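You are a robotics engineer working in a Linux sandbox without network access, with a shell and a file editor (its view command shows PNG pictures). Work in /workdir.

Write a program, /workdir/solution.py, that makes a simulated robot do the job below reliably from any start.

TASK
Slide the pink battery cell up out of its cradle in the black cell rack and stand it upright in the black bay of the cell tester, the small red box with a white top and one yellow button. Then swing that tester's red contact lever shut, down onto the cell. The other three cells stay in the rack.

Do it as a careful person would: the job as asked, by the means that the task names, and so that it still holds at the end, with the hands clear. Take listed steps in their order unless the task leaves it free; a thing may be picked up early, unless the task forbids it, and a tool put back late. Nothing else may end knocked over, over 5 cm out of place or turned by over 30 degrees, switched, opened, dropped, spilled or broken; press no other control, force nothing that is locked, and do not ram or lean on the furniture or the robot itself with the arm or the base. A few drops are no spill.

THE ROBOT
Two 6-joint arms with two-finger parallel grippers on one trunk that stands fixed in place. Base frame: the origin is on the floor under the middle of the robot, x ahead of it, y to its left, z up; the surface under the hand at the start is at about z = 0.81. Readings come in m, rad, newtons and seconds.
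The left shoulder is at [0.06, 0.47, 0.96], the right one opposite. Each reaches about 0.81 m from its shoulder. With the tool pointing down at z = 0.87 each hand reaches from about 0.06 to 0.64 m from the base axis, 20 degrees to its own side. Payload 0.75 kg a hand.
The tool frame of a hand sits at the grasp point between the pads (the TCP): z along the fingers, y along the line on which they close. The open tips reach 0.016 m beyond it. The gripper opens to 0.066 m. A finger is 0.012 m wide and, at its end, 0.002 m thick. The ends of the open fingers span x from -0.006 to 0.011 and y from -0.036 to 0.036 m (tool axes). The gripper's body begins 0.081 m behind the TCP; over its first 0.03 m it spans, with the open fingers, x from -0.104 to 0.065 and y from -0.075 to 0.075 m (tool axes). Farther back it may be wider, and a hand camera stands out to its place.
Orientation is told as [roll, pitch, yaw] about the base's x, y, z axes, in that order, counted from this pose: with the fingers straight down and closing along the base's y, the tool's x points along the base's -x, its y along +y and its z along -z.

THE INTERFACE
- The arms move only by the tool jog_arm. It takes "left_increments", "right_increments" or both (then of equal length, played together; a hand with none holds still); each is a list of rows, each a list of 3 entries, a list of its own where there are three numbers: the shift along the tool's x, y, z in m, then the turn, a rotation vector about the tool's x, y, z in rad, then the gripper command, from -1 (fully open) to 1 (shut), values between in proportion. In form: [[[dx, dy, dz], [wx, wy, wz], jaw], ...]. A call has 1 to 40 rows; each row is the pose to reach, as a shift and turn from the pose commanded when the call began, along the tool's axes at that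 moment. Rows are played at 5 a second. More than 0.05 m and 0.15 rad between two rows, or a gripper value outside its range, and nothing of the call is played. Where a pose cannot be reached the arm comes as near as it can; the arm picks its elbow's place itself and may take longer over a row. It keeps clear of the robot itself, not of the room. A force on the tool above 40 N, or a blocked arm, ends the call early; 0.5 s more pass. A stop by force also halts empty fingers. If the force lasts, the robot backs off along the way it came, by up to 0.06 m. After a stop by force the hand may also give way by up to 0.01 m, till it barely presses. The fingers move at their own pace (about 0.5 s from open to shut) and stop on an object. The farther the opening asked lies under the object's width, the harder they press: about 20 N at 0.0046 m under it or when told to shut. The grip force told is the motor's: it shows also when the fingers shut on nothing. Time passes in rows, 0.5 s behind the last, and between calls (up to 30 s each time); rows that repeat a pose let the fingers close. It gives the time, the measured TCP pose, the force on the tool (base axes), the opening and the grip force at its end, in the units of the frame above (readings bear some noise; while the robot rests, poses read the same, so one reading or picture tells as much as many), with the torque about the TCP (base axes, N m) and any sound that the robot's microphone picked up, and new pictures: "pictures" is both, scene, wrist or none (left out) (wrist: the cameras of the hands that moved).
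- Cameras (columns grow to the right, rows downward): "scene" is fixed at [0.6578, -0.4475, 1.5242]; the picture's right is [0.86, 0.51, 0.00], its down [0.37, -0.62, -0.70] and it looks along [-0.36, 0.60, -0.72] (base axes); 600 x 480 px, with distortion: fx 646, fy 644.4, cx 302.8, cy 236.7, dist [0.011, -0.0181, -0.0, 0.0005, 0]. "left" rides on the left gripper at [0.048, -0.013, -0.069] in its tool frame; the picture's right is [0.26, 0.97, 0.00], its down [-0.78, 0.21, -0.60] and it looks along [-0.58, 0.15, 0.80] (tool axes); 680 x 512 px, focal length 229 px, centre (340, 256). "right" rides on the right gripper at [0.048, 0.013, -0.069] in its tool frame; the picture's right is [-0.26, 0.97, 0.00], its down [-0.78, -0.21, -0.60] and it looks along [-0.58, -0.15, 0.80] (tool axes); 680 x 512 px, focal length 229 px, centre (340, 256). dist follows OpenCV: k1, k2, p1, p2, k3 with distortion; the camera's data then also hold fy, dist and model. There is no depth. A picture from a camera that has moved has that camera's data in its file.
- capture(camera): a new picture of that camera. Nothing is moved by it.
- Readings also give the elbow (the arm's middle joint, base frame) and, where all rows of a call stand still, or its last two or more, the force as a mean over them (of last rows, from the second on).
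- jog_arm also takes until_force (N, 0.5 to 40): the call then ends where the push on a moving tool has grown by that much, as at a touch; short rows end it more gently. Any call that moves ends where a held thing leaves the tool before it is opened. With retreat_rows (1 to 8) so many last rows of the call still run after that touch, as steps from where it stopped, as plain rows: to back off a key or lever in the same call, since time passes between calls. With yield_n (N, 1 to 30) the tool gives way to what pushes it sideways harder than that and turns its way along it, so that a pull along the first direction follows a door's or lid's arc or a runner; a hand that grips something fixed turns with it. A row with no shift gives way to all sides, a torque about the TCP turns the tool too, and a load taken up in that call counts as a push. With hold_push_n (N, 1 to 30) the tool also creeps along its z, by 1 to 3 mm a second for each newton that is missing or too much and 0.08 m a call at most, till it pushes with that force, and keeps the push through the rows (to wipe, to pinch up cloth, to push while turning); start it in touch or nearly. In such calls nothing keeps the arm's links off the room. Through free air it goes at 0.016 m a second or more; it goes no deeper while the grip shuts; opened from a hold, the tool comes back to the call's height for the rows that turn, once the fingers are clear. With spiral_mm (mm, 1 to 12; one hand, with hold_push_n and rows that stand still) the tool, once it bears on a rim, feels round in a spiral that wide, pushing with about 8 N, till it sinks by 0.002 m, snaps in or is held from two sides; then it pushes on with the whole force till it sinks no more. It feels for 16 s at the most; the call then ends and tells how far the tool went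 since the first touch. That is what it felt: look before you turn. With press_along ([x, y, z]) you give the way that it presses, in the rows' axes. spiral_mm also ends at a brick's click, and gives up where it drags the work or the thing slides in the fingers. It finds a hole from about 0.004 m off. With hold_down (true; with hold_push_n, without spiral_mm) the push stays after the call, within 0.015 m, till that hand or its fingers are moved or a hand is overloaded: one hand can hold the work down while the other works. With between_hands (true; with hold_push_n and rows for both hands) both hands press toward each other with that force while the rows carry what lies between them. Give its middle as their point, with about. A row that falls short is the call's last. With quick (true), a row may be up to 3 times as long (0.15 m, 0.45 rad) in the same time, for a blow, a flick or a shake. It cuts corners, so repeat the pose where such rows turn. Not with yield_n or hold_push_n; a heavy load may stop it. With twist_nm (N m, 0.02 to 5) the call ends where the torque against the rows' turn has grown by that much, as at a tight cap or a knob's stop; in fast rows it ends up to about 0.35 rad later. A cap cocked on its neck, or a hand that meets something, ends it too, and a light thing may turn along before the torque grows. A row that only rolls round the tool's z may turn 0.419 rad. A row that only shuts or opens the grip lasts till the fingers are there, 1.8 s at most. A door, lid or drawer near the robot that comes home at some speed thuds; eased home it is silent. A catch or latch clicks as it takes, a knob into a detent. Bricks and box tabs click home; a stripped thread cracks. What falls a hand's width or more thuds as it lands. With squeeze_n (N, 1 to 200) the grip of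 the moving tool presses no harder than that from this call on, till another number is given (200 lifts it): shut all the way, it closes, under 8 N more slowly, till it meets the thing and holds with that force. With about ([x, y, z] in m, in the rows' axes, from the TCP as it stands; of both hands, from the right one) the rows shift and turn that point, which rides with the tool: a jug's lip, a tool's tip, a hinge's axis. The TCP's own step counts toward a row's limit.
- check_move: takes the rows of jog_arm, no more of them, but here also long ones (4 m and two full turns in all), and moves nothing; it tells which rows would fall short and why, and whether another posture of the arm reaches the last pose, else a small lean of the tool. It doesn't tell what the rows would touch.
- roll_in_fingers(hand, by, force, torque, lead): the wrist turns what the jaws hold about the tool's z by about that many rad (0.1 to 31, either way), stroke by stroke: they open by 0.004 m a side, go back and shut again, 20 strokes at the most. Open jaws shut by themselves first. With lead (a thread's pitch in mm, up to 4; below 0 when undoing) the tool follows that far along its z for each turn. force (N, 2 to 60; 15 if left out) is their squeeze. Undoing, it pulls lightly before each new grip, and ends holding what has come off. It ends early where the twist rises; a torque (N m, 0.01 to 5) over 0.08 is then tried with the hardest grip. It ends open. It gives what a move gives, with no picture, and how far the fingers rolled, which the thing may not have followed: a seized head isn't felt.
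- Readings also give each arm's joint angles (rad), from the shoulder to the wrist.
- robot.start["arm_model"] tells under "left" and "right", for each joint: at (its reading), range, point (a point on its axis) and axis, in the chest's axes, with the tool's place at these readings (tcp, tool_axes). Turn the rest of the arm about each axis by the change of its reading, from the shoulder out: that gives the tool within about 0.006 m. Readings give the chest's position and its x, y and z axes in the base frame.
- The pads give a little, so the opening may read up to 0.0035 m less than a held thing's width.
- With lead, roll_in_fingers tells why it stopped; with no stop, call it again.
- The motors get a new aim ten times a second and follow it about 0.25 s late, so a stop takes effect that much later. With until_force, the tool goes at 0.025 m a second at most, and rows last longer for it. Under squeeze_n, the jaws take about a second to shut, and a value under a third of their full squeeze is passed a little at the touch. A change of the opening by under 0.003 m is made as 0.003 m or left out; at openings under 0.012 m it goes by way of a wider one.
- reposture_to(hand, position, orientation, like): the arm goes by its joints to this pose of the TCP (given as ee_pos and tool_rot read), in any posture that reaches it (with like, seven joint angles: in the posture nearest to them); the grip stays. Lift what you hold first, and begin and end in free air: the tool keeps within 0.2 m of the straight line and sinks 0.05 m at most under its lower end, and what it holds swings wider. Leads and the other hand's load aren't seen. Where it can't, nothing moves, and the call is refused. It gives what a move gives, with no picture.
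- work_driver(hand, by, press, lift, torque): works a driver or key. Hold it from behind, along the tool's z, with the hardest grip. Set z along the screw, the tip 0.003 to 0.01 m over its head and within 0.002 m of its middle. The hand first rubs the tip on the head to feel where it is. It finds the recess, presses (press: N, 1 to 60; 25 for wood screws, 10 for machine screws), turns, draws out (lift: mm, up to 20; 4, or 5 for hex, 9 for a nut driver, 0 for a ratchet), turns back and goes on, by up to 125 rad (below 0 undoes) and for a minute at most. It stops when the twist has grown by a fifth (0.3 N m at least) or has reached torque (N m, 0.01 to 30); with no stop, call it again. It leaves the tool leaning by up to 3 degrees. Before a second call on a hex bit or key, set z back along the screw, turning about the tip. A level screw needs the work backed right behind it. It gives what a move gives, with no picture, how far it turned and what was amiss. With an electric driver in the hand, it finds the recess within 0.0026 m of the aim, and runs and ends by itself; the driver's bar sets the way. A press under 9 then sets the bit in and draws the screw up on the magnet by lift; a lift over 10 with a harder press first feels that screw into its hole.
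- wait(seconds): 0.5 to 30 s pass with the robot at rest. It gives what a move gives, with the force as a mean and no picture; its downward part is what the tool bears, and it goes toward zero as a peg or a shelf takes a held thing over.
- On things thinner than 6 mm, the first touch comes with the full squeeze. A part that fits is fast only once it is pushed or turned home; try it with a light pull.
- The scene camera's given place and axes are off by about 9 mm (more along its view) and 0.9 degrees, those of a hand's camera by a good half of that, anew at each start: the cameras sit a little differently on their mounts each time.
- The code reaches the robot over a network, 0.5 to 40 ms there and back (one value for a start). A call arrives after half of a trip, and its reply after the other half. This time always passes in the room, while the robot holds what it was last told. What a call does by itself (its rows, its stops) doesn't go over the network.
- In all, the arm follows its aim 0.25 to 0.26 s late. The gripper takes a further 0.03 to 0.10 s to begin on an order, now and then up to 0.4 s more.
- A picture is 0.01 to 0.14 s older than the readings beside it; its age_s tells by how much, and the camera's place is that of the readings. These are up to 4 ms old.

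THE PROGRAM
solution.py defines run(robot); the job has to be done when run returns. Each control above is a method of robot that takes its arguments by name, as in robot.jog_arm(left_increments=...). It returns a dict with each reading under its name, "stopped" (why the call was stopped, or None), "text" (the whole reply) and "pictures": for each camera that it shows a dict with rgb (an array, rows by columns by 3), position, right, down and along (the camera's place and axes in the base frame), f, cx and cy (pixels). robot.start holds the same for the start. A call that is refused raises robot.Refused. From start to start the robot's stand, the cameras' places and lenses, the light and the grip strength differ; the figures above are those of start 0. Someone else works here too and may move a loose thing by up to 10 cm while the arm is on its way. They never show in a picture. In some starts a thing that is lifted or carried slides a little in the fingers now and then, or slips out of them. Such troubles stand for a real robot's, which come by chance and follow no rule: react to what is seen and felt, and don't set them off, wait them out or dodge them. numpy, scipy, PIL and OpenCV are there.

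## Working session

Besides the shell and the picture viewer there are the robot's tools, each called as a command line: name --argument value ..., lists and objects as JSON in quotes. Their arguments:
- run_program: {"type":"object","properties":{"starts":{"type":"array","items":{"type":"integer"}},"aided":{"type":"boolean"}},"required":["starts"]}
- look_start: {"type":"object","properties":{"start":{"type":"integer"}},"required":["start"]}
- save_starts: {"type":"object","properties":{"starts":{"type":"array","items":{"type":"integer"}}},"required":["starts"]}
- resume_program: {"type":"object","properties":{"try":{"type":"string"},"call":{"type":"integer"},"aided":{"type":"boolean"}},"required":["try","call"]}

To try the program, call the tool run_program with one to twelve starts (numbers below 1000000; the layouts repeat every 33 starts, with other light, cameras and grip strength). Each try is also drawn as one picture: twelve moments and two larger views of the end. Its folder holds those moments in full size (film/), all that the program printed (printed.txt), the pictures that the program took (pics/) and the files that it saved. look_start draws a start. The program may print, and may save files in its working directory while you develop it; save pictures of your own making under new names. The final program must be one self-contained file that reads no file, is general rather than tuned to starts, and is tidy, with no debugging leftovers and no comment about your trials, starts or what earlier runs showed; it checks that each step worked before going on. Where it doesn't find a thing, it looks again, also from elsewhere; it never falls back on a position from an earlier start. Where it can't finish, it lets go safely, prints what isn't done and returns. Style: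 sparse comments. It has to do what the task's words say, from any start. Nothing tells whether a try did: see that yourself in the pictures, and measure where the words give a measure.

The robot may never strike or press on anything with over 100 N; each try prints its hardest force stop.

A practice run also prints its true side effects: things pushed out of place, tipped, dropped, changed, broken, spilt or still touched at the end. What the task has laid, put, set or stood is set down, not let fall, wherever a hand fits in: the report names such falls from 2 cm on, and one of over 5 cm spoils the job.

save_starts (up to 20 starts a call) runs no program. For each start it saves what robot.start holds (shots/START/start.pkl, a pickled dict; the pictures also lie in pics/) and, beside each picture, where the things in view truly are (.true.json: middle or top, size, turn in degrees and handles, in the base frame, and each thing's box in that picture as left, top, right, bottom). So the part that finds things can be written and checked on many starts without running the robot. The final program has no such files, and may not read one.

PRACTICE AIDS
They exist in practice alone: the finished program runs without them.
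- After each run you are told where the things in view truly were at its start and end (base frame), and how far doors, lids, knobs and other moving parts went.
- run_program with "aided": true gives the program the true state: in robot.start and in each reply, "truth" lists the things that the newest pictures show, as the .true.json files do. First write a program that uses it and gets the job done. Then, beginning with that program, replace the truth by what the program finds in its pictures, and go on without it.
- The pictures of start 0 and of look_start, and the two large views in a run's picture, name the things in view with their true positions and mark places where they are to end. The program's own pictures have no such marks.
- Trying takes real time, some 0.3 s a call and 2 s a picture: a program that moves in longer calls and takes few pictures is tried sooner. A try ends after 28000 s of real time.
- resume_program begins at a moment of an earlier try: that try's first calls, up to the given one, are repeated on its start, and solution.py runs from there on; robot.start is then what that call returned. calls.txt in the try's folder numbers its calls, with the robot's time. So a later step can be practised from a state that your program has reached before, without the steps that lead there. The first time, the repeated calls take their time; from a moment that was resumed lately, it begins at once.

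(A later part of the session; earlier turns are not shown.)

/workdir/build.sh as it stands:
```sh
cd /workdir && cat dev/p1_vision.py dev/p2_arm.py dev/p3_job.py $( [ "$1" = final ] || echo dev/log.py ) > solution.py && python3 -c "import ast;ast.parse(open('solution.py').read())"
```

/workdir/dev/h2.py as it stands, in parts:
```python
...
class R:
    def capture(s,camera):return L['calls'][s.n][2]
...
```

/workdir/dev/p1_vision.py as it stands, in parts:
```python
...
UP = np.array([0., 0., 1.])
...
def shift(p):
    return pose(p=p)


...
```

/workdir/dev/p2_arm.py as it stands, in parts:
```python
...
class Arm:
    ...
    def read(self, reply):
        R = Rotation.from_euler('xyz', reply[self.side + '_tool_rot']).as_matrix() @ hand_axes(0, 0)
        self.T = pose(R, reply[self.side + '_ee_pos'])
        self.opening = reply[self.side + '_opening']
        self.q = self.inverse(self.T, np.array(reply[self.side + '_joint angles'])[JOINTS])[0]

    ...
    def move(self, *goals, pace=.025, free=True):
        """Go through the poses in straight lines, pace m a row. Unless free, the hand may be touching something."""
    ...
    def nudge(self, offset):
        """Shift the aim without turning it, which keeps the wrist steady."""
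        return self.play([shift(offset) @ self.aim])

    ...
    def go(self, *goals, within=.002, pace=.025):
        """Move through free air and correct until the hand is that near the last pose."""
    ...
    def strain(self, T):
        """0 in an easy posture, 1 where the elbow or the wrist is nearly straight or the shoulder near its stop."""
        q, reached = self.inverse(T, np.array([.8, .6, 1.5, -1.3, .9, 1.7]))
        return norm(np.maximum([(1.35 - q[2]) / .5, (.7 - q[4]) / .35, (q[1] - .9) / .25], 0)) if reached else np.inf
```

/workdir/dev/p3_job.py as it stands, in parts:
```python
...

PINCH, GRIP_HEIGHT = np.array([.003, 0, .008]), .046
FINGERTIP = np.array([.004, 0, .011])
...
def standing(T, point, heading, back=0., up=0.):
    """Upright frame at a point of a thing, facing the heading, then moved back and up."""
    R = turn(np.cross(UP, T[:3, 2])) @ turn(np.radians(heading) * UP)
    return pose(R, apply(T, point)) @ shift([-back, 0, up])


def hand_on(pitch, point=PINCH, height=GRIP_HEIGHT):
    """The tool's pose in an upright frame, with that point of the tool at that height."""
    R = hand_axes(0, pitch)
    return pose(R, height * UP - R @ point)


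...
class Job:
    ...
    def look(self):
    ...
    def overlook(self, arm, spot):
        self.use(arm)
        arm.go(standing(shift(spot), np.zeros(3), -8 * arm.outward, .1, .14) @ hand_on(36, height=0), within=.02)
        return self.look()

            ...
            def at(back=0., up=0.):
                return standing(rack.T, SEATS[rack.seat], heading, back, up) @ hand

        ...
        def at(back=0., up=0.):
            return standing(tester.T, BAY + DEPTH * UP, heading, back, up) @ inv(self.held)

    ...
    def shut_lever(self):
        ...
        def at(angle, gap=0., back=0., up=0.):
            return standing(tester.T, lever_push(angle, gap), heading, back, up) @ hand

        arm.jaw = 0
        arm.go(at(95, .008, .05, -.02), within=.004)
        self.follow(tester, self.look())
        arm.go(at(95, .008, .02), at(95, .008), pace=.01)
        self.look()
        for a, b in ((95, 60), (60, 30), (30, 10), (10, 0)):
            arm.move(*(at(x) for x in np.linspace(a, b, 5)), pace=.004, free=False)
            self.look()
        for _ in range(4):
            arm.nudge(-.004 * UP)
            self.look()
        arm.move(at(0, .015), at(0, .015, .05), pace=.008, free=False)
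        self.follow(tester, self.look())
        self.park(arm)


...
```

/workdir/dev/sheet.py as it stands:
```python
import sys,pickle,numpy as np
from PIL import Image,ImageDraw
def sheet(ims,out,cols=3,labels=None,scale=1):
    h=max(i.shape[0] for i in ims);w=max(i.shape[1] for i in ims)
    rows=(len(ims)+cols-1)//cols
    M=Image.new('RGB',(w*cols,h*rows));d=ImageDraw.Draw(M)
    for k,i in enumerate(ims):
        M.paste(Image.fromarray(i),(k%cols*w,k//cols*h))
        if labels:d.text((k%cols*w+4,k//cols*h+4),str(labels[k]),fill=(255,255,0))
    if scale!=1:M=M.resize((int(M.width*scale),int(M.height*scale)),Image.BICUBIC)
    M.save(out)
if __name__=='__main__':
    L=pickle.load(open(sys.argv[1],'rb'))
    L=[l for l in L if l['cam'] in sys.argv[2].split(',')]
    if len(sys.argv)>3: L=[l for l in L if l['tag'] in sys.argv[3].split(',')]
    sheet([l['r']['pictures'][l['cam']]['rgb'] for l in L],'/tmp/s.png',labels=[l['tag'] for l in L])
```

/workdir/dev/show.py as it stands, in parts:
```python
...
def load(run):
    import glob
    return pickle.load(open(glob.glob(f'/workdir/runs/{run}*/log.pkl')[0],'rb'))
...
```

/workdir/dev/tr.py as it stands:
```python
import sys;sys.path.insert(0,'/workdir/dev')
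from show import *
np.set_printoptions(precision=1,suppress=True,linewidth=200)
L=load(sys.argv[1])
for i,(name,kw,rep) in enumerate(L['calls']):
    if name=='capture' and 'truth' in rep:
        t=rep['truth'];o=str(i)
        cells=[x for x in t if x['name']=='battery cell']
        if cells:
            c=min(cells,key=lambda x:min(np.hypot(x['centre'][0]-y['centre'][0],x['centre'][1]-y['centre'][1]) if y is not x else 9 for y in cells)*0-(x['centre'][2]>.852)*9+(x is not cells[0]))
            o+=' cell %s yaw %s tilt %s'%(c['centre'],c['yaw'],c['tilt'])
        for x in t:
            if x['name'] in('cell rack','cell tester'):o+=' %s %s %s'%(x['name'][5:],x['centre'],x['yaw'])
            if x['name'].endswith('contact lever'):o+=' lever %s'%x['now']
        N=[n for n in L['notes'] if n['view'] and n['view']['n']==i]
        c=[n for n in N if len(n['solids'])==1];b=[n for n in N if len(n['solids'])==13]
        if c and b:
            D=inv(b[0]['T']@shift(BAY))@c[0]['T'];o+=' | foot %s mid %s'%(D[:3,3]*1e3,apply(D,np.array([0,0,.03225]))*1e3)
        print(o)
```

```bash
cd /workdir; cat runs/010_start4/dev.txt; python dev/tr.py 010_start4 | tail -18;  tail -12 runs/010_start2/dev.txt; cat runs/010_start2/calls.txt | tail -5
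```

```text
1 fit 4 0.95 [0.3 5.3 2.4] [-0.1  0.3  0.1]
2 fit 4 0.97 [-2.6  6.5  6.3] [-0.1 -0.3 -0.3]
3 move r [ 320. -380. 1070.] err [-3.3 -1.   1.1] 1.2 deg F [8.7, 7.2, 7.9] q 2.11 1.19
4 move l [ 423.   190.4 1024.9] err [ 1.2  0.2 -3.8] 0.8 deg F [0.3, -0.8, 7.5] q 1.77 0.89
left 0 70.0
6 move l [444.4 190.3 910. ] err [-0.6  1.1 -1.6] 0.3 deg F [4.4, -1.7, 5.9] q 2.15 0.85
7 fit 15 0.90 [19.2 15.6  9.7] [-0.8 -2.2  0.5]
8 move l [492.3 205.  863.3] err [ 0.  -1.1 -1.4] 0.5 deg F [-7.8, 8.3, 7.3] q 2.07 0.86
9 fit 15 0.84 [ 2.6 -1.   4.5] [-0.1 -0.5 -0.1]
10 move l [524.5 204.7 867. ] err [-1.1 -0.1 -1.4] 0.1 deg F [-12.2, 8.1, 6.3] q 1.98 0.82
11 fit 15 0.76 [ 0. -3.  0.] [-0.1 -0.1  0.1]
12 move l [524.7 201.8 867.2] err [-0.2  0.6 -0.9] 0.4 deg F [-10.2, 11.3, 6.6] q 1.97 0.82
14 move l [524.8 202.8 879.2] err [-0.6 -0.4 -2.7] 0.5 deg F [10.0, -11.7, -12.8] q 1.98 0.80
15 move l [524.9 204.6 901.1] err [-0.3 -0.1 -2.1] 0.5 deg F [11.0, -12.2, -11.7] q 1.98 0.77
16 fit 1 0.86 [-0.1 -0.4  1.7] [ 0.1  1.  -0. ]
16 fit 13 0.64 [15.5 12.5 18.8] [-1.3 -1.2 -2.2]
bay heading 8
17 move l [489.8  51.  940. ] err [ 0.5  1.5 -4.1] 0.7 deg F [-9.7, 19.8, 2.4] q 1.37 1.06
18 fit 1 0.88 [-0.6 -0.2 -0.5] [-0.7 -1.   0. ]
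18 fit 13 0.96 [-13.5  -5.7 -23.3] [0.6 0.3 1.7]
19 move l [512.   44.9 917.7] err [-0.1  1.  -2.1] 0.2 deg F [-10.6, 16.4, 2.1] q 1.26 1.03
20 move l [512.   44.9 917.7] err [ 0.7 -0.6 -0.1] 0.1 deg F [-3.0, 5.8, -8.4] q 1.25 1.03
21 fit 1 0.86 [-0.1 -0.  -0.1] [-0.   0.1  0. ]
21 fit 13 0.90 [-0.3 -0.7  0. ] [0.  0.1 0.4]
22 move l [536.3  46.9 910.8] err [-0.3 -0.4 -0.3] 0.2 deg F [-14.0, 19.6, 3.4] q 1.18 1.00
23 fit 1 0.93 [-0.2 -0.1  0.6] [-0.6  2.2  0. ]
23 fit 13 0.86 [ 0.2 -1.9  1.2] [-0.1 -0.1 -0.2]
   foot [-0.5  1.7  5.1]
   foot [ 1.  -0.2  5.7]
   foot [ 1.  -0.4  5.8]
   foot [ 1.  -0.6  5.8]
   foot [0.4 0.4 3.5]
28 move l [536.4  44.3 898.5] err [-0.5  0.7 -4.1] 0.6 deg F [-8.6, 13.0, 4.2] q 1.17 1.00
   foot [ -1.    0.6 -11.1]
29 fit 1 0.65 [ 0.3  0.1 -0.7] [ 0.6 -2.4  0. ]
29 fit 13 0.82 [ 1.5  1.5 -0.1] [-0.1 -0.1 -0.1]
   foot [ -2.1  -1.2 -11.4]
30 move l [535.5  44.1 883. ] err [1.  0.1 1.1] 0.3 deg F [-14.0, 23.7, 7.2] q 1.16 1.00
   foot [ -1.5  -1.8 -21.7]
33 move l [497.2  38.  890.1] err [ 1.  -0.3 -3.1] 0.3 deg F [12.8, -20.0, -9.2] q 1.26 1.05
34 fit 13 0.90 [ 0.2  4.7 -1.3] [ 0.2 -0.1  0.1]
lever left 0 61.999999999999986 0.0213883040852971
35 move l [481.  101.8 919.4] err [-0.2 -1.4  0.9] 0.4 deg F [9.6, -17.6, -6.7] q 1.70 0.79
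36 fit 13 0.86 [ 4.7 -0.7  5.4] [0.2 0.1 0.6]
37 move l [536.1 102.6 943.5] err [-1.7  0.6  0.7] 0.2 deg F [-13.0, 14.5, 1.7] q 1.53 0.72
39 move l [539.2  73.1 947.7] err [0.3 1.2 1.6] 0.4 deg F [-13.1, 18.9, 1.4] q 1.38 0.77
41 move l [540.6  56.1 939.7] err [0.9 1.8 2.9] 0.3 deg F [-14.2, 19.2, 1.8] q 1.30 0.79
43 move l [541.   48.  930.1] err [1.3 0.8 4.2] 0.1 deg F [-13.6, 20.4, 2.1] q 1.26 0.80
45 move l [541.   45.3 924.3] err [1.7 0.2 0.8] 0.2 deg F [-12.3, 18.3, 2.5] q 1.25 0.80
55 move l [491.5  46.5 940.9] err [ 1.3  0.8 -1.2] 0.1 deg F [10.4, -14.4, -5.2] q 1.42 0.85
56 fit 13 0.86 [-8.1 -3.4 -5.8] [ 0.1  0.7 -0.3]
57 move l [ 320.  380. 1070.] err [-1.9  1.5  4.2] 1.9 deg F [11.2, -7.6, 5.3] q 2.11 1.18
16 cell [0.522, 0.184, 0.883] yaw -90.0 tilt 0 lever 95.0 rack [0.55, 0.181, 0.823] -90.0 tester [0.57, 0.0, 0.862] -90.0 | foot [-15.  148.8   8. ] mid [-15.1 148.4  40.2]
18 cell [0.489, 0.035, 0.926] yaw -81.0 tilt 1 lever 95.0 tester [0.57, 0.0, 0.862] -90.0 rack [0.55, 0.181, 0.823] -90.0 | foot [-45.4   6.3  52.1] mid [-46.2   6.6  84.4]
21 cell [0.511, 0.027, 0.907] yaw -81.0 tilt 0 lever 95.0 tester [0.57, 0.0, 0.862] -90.0 rack [0.55, 0.181, 0.823] -90.0 | foot [-24.1  -0.9  33.7] mid [-24.   -0.9  65.9]
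23 cell [0.535, 0.029, 0.9] yaw -81.0 tilt 0 lever 95.0 tester [0.57, 0.0, 0.862] -90.0 rack [0.55, 0.181, 0.823] -90.0 | foot [-0.6  1.3 27.2] mid [ 0.6  1.6 59.4]
29 cell [0.534, 0.028, 0.884] yaw -81.0 tilt 1 lever 95.0 tester [0.57, 0.0, 0.862] -90.0 rack [0.55, 0.181, 0.823] -90.0 | foot [-1.8 -0.1 10.4] mid [-1.6 -0.5 42.7]
31 cell [0.535, 0.027, 0.873] yaw -81.0 tilt 1 lever 95.0 tester [0.57, 0.0, 0.862] -90.0 rack [0.55, 0.181, 0.823] -90.0
34 cell [0.534, 0.027, 0.873] yaw -70.0 tilt 0 lever 95.0 tester [0.57, 0.0, 0.862] -90.0 rack [0.55, 0.181, 0.823] -90.0
36 cell [0.534, 0.027, 0.873] yaw -70.0 tilt 0 lever 95.0 tester [0.57, 0.0, 0.862] -90.0 rack [0.55, 0.181, 0.823] -90.0
38 cell [0.534, 0.027, 0.873] yaw -70.0 tilt 0 lever 95.0 tester [0.57, 0.0, 0.862] -90.0 rack [0.55, 0.181, 0.823] -90.0
40 cell [0.534, 0.027, 0.873] yaw -70.0 tilt 0 lever 76.6 tester [0.57, 0.0, 0.862] -90.0 rack [0.55, 0.181, 0.823] -90.0
42 cell [0.534, 0.027, 0.873] yaw -70.0 tilt 0 lever 47.4 tester [0.57, 0.0, 0.862] -90.0 rack [0.55, 0.181, 0.823] -90.0
44 cell [0.534, 0.027, 0.873] yaw -70.0 tilt 0 lever 26.0 tester [0.57, 0.0, 0.862] -90.0 rack [0.55, 0.181, 0.823] -90.0
46 cell [0.534, 0.027, 0.873] yaw -70.0 tilt 0 lever 0.9 tester [0.57, 0.0, 0.862] -90.0 rack [0.55, 0.181, 0.823] -90.0
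48 cell [0.534, 0.027, 0.873] yaw -70.0 tilt 0 lever 0.9 tester [0.57, 0.0, 0.862] -90.0 rack [0.55, 0.181, 0.823] -90.0
50 cell [0.534, 0.027, 0.873] yaw -70.0 tilt 0 lever 0.9 tester [0.57, 0.0, 0.862] -90.0 rack [0.55, 0.181, 0.823] -90.0
52 cell [0.534, 0.027, 0.873] yaw -70.0 tilt 0 lever 0.7 tester [0.57, 0.0, 0.862] -90.0 rack [0.55, 0.181, 0.823] -90.0
54 cell [0.534, 0.027, 0.873] yaw -70.0 tilt 0 lever 0.7 tester [0.57, 0.0, 0.862] -90.0 rack [0.55, 0.181, 0.823] -90.0
56 cell [0.534, 0.027, 0.873] yaw -70.0 tilt 0 lever 0.8 tester [0.57, 0.0, 0.862] -90.0 rack [0.55, 0.181, 0.823] -90.0
11 fit 15 0.87 [-0.5  0.1  0.6] [-0.1 -0.1 -0.1]
12 move l [518.9 135.4 867.3] err [ 0.2 -0.3 -0.9] 0.3 deg F [-9.6, 10.5, 5.9] q 1.76 0.87
13 fit 15 0.75 [ 0.5 -1.2 -0.4] [-0.2 -0.2 -0.4]
14 move l [519.2 134.6 866.7] err [0.6 0.1 0.9] 0.4 deg F [-6.2, 7.4, 4.4] q 1.76 0.87
16 move l [519.1 135.  878.7] err [-1.8  1.3 -3.5] 0.5 deg F [8.7, -7.3, -10.6] q 1.77 0.85
17 move l [518.9 135.7 900.7] err [-1.3  0.3 -1.8] 0.4 deg F [-1.5, -0.2, -10.4] q 1.77 0.84
18 fit 1 0.90 [-0.6 -0.3  0. ] [-0.5  0.6  0. ]
18 fit 13 0.89 [-1.4 -1.   8. ] [-1.  -0.4 -1.1]
bay heading 0
  STOP 19 stopped in row 6 (left hand): the held thing left the tool; the commanded pose is now the measured one
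19 move l [474.  -13.8 930.6] err [ -5.8 139.8 -11.7] 1.0 deg F [-1.2, 2.0, 0.2] q 1.86 0.92
Not done: the left arm was stopped: stopped in row 6 (left hand): the held thing left the tool; the commanded pose is now the measured one
15 21.8 s jog_arm
16 23.4 s jog_arm
17 25.7 s jog_arm
18 25.7 s capture
19 28.3 s jog_arm
```

View /workdir/runs/010_start2/film.png

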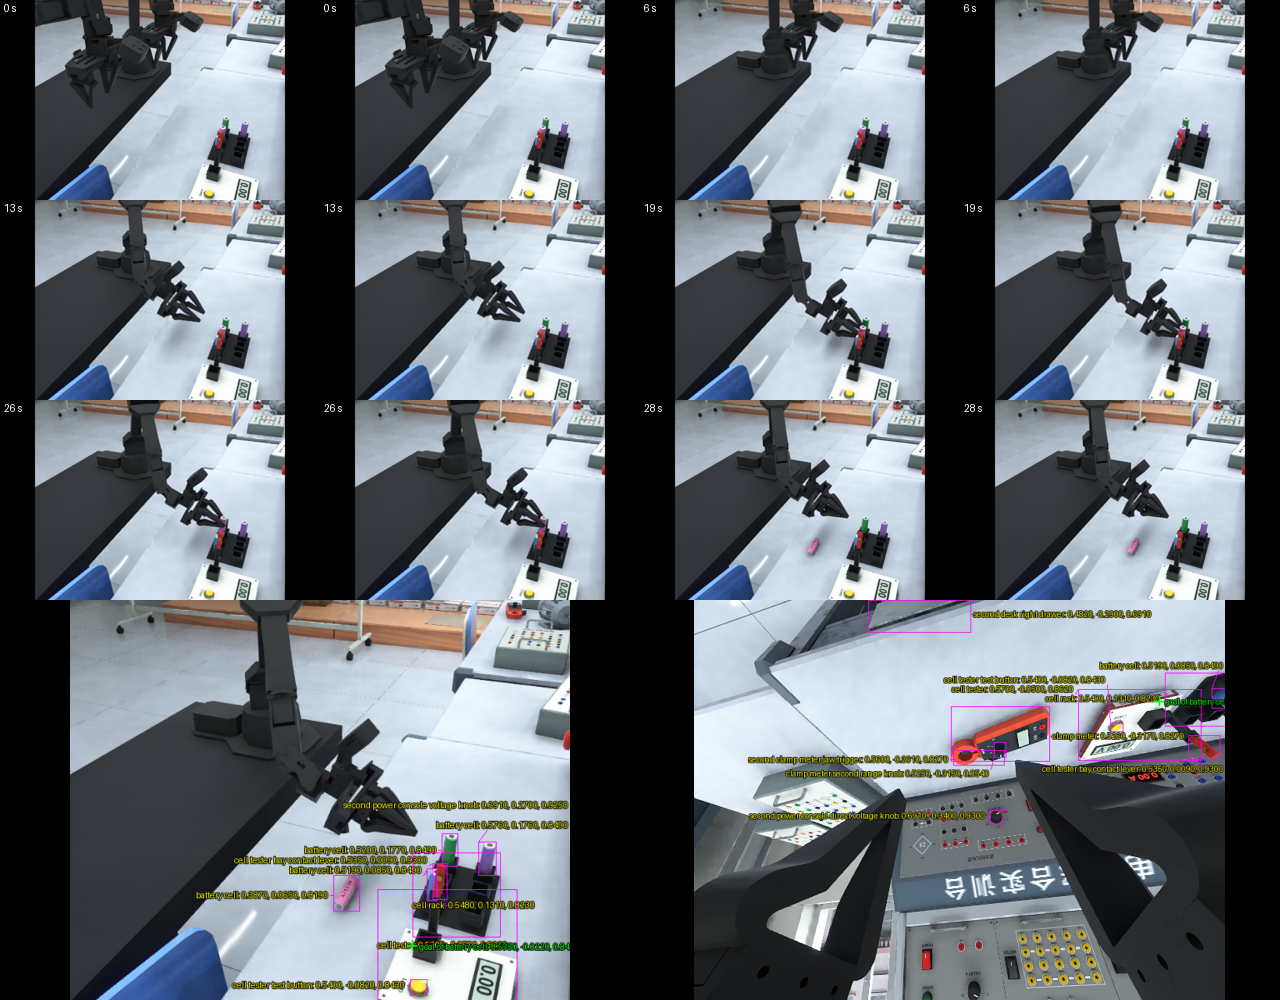

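```bash
cd /workdir; python - <<'E'
import sys;sys.path.insert(0,'dev')
from show import *
L=load('010_start2')
for i in (15,16,17,19):
    r=L['calls'][i][2]
    print(i,r['time'],r['left_ee_pos'],r['left_opening'],r['left_gripper_force'],len(L['calls'][i][1]['left_increments']))
print(L['calls'][19][2]['text'])
for r in L['calls'][19][1]['left_increments']: print(np.round(r[0],4),np.round(r[1],3),r[2])
L=load('010_start4')
for i,c in enumerate(L['calls']):
    if c[0]=='jog_arm':
        t=[l for l in c[2]['text'].split('\n') if not l.startswith(('left','right','chest','time'))]
        if t: print(i,t)
        if i>38: print(i,c[2]['left_ee_pos'],c[2]['left_force'])
E
ls runs/010_start2/film runs/010_start2/pics
```

```text
15 21.8 [0.52, 0.1349, 0.868] 0.0166 26.5 3
16 23.4 [0.5173, 0.1363, 0.8752] 0.0166 25.9 5
17 25.7 [0.5176, 0.136, 0.8989] 0.0166 25.9 9
19 28.3 [0.4682, 0.126, 0.9189] 0.0 19.9 17
time: 28.3
left_ee_pos: [0.4682, 0.126, 0.9189]
left_tool_rot: [-0.113, -1.227, 0.106]
left_force: [-1.2, 2.0, 0.2]
left_torque: [0.0, -0.06, -0.09]
left_opening: 0.0
left_gripper_force: 19.9
left_joint angles: [0.998, 0.489, 0.0, 1.862, -1.731, 0.92, 2.34]
left_elbow: [0.1649, 0.3079, 1.197]
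right_ee_pos: [0.3185, -0.3818, 1.0716]
right_tool_rot: [0.018, -0.44, -0.009]
right_force: [-2.1, -1.8, -3.0]
right_torque: [0.17, -0.33, 0.07]
right_opening: 0.0659
right_gripper_force: 0.0
right_joint angles: [0.457, -0.552, 0.0, 2.103, -0.19, 1.19, 0.496]
right_elbow: [-0.035, -0.5169, 1.2471]
left joints allow a turn about the tool's z of: [5.411, -0.698]
chest position: [-0.0001, -0.0001, 0.96]
chest axes: [[1.0, 0.0, 0.0], [0.0, 1.0, 0.0], [0.0, 0.0, 1.0]]
stopped in row 6 (left hand): the held thing left the tool; the commanded pose is now the measured one
[ 0.0076  0.0052 -0.002 ] [-0.01   0.012  0.007] 1.0
[ 0.0081  0.0052 -0.015 ] [-0.01   0.012  0.007] 1.0
[ 0.0086  0.0053 -0.028 ] [-0.01   0.012  0.006] 1.0
[ 0.009   0.0053 -0.041 ] [-0.01   0.013  0.006] 1.0
[ 0.0095  0.0054 -0.054 ] [-0.01   0.013  0.006] 1.0
[ 0.0231 -0.0101 -0.047 ] [-0.017  0.025  0.032] 1.0
[ 0.0224 -0.0238 -0.0466] [-0.018  0.025  0.033] 1.0
[ 0.0218 -0.0375 -0.0462] [-0.018  0.024  0.034] 1.0
[ 0.0211 -0.0512 -0.0458] [-0.019  0.023  0.035] 1.0
[ 0.0204 -0.0648 -0.0454] [-0.02   0.023  0.036] 1.0
[ 0.0198 -0.0785 -0.045 ] [-0.02   0.022  0.037] 1.0
[ 0.0191 -0.0922 -0.0447] [-0.021  0.022  0.038] 1.0
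[ 0.0185 -0.1058 -0.0443] [-0.022  0.021  0.039] 1.0
[ 0.0179 -0.1195 -0.0439] [-0.022  0.021  0.04 ] 1.0
[ 0.0172 -0.1332 -0.0435] [-0.023  0.02   0.041] 1.0
[ 0.0166 -0.1468 -0.0431] [-0.023  0.02   0.043] 1.0
[ 0.0166 -0.1468 -0.0431] [-0.023  0.02   0.043] 1.0
39 [0.5395, 0.0743, 0.9493] [-13.1, 18.9, 1.4]
41 [0.5415, 0.0579, 0.9426] [-14.2, 19.2, 1.8]
43 [0.5423, 0.0488, 0.9343] [-13.6, 20.4, 2.1]
45 [0.5427, 0.0455, 0.9251] [-12.3, 18.3, 2.5]
47 [0.5429, 0.0453, 0.9231] [-9.3, 13.1, 3.3]
49 [0.5435, 0.0453, 0.9221] [-3.3, 3.4, 5.6]
51 [0.5441, 0.0448, 0.9208] [-2.7, 3.4, 6.6]
53 [0.5443, 0.044, 0.9206] [1.1, -3.0, 6.7]
55 [0.4928, 0.0473, 0.9397] [10.4, -14.4, -5.2]
57 [0.3181, 0.3815, 1.0742] [11.2, -7.6, 5.3]
runs/010_start2/film:
00_0s.png
01_0s.png
02_6s.png
03_6s.png
04_13s.png
05_13s.png
06_19s.png
07_19s.png
08_26s.png
09_26s.png
10_28s.png
11_28s.png

runs/010_start2/pics:
000_left.json
000_left.png
000_right.json
000_right.png
000_scene.json
000_scene.png
001_left.json
001_left.png
002_right.json
002_right.png
006_left.json
006_left.png
010_left.json
010_left.png
013_left.json
013_left.png
016_left.json
016_left.png
022_left.json
022_left.png
```

```bash
cd /workdir; cat > dev/x2.py <<'E'
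def run(robot):
    r=robot.start
    for i in range(9):
        c=robot.capture(camera='scene')
        print([(x['centre'],x['yaw'],x['tilt']) for x in c['truth'] if x['name']=='battery cell' and x['centre'][2]<.84], r['time'])
        r=robot.wait(seconds=.5)
E
cp dev/x2.py solution.py
```

```text
(no output)
```

resume_program --try "010_start2" --call 19 --aided true

```text
start 2: the program ran to its end; ended at 38 s after 18 calls; force stops 0; side effects: cell on the floor; picture: runs/011_start2/film.png
truly, at the start (base frame, m): battery cell middle [0.522, 0.13, 0.849], turned -90.0 degrees; cell tester bay top [0.535, -0.022, 0.841], turned -90.0 degrees; cell tester bay contact lever middle [0.535, 0.009, 0.93], turned to 95.0 degrees (shut 0.0, open 95.0); battery cell middle [0.522, 0.176, 0.849], turned -90.0 degrees; battery cell middle [0.522, 0.084, 0.849], turned -90.0 degrees; cell rack middle [0.55, 0.13, 0.823], turned -90.0 degrees; battery cell middle [0.578, 0.176, 0.849], turned -90.0 degrees; cell tester test button middle [0.54, -0.082, 0.843], slid to -0.0 (shut 0.0, open 0.003); cell tester middle [0.57, -0.05, 0.862], turned -90.0 degrees; clamp meter middle [0.526, -0.317, 0.827], turned -168.0 degrees; second power console voltage knob middle [0.691, 0.27, 0.925], turned to -0.0 degrees (shut 0.0, open 228.0); second desk left drawer middle [0.482, 0.31, 0.691], slid to 0.0 (shut 0.0, open 0.32)
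truly, at the end (base frame, m): battery cell middle [0.242, 0.218, 0.009], turned -88.0 degrees; cell tester bay top [0.535, -0.022, 0.841], turned -90.0 degrees; cell tester bay contact lever middle [0.535, 0.009, 0.93], turned to 95.0 degrees (shut 0.0, open 95.0); battery cell middle [0.519, 0.085, 0.849], turned -91.0 degrees; battery cell middle [0.52, 0.177, 0.849], turned -91.0 degrees; cell rack middle [0.548, 0.131, 0.823], turned -91.0 degrees; battery cell middle [0.576, 0.176, 0.849], turned -91.0 degrees; cell tester middle [0.57, -0.05, 0.862], turned -90.0 degrees; cell tester test button middle [0.54, -0.082, 0.843], slid to -0.0 (shut 0.0, open 0.003); second power console voltage knob middle [0.691, 0.27, 0.925], turned to -0.0 degrees (shut 0.0, open 228.0); second desk left drawer middle [0.482, 0.31, 0.691], slid to 0.0 (shut 0.0, open 0.32); clamp meter second range knob middle [0.525, -0.315, 0.854], turned to 0.0 degrees (shut 0.0, open 150.0); clamp meter middle [0.526, -0.317, 0.827], turned -168.0 degrees; second clamp meter jaw trigger middle [0.56, -0.361, 0.827], turned to -0.0 degrees (shut 0.0, open 28.0); second power console direct voltage knob middle [0.691, -0.34, 0.93], turned to 0.0 degrees (shut 0.0, open 240.0); second desk right drawer middle [0.482, -0.29, 0.691], slid to 0.0 (shut 0.0, open 0.32)
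truly, parts that move: cell tester bay contact lever turns from 0 (shut) to 95 (open) degrees: 95 at the start, 95 to 95 on the way, 95 at the end; cell tester test button slides from 0 (shut) to 3 (open) mm: -0 at the start, -0 to -0 on the way, -0 at the end; second power console voltage knob turns from 0 (shut) to 228 (open) degrees: -0 at the start, -0 to -0 on the way, -0 at the end; second desk left drawer slides from 0 (shut) to 320 (open) mm: 0 at the start, 0 to 0 on the way, 0 at the end; second clamp meter jaw trigger turns from 0 (shut) to 28 (open) degrees: -0 at the start, -0 to -0 on the way, -0 at the end; second power console direct voltage knob turns from 0 (shut) to 240 (open) degrees: 0 at the start, 0 to 0 on the way, 0 at the end; second desk right drawer slides from 0 (shut) to 320 (open) mm: 0 at the start, 0 to 0 on the way, 0 at the end; second power console direct current switch turns from -7 (shut) to 7 (open) degrees: -7 at the start, -7 to -7 on the way, -7 at the end
[([0.386, 0.065, 0.819], -178.0, 90)] 28.3
[([0.282, 0.063, 0.57], 178.0, 82)] 29.3
[([0.244, 0.172, 0.009], 92.0, 90)] 30.4
[([0.242, 0.216, 0.009], -88.0, 90)] 31.4
[([0.242, 0.218, 0.009], -88.0, 90)] 32.5
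[([0.242, 0.218, 0.009], -88.0, 90)] 33.6
[([0.242, 0.218, 0.009], -88.0, 90)] 34.6
[([0.242, 0.218, 0.009], -88.0, 90)] 35.7
[([0.242, 0.218, 0.009], -88.0, 90)] 36.7
```

```bash
cd /workdir; python - <<'E'
s=open('dev/p3_job.py').read()
s=s.replace("np.array([.003, 0, .008]), .046","np.array([.003, 0, .007]), .039")
s=s.replace('''        arm.go(standing(shift(spot), np.zeros(3), -8 * arm.outward, .1, .14) @ hand_on(36, height=0), within=.02)
''','''        stances = [standing(shift(spot), np.zeros(3), -heading * arm.outward, .1, .14) @ hand_on(pitch, height=0)
                   for pitch in (36, 44, 52) for heading in (8, 20, 32, 44)]
        arm.go(min(stances, key=lambda T: max(arm.strain(T), .6)), within=.02)
''')
s=s.replace('''        for a, b in ((95, 60), (60, 30), (30, 10), (10, 0)):
            arm.move(*(at(x) for x in np.linspace(a, b, 5)), pace=.004, free=False)
            self.look()
        for _ in range(4):
            arm.nudge(-.004 * UP)
            self.look()
''','''        for a, b in ((95, 45), (45, 0)):
            arm.move(*(at(x) for x in np.linspace(a, b, 6)), pace=.006, free=False)
            self.look()
        arm.nudge(-.008 * UP)
        self.look()
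''')
open('dev/p3_job.py','w').write(s)
E
sh build.sh; cat > dev/res.py <<'E'
import sys,glob;sys.path.insert(0,'/workdir/dev')
from show import *
for d in sorted(glob.glob(f'/workdir/runs/{sys.argv[1]}*'),key=lambda d:int(d.split('start')[1])):
    try: L=pickle.load(open(d+'/log.pkl','rb'))
    except Exception: print(d,'no log');continue
    t=open(d+'/dev.txt').read().split('\n')
    ev=[l.strip()[:90] for l in t if l.strip().startswith(('STOP','SOUND','FEEL','Not done','left ','right ','bay head','lever ','!'))]
    last={};mv=[]
    for i,(n,k,r) in enumerate(L['calls']):
        for x in r.get('truth',[]):
            if x['name'] in('cell rack','cell tester','clamp meter'):
                p=np.array(x['centre'])
                if x['name'] in last and norm(p-last[x['name']])>.0035: mv.append(f"{i}:{x['name']} {np.round((p-last[x['name']])*1e3)} yaw {x['yaw']}")
                last[x['name']]=p
    print(d.split('/')[-1],'|',' ; '.join(ev),'|',mv)
E
```

```text
(no output)
```

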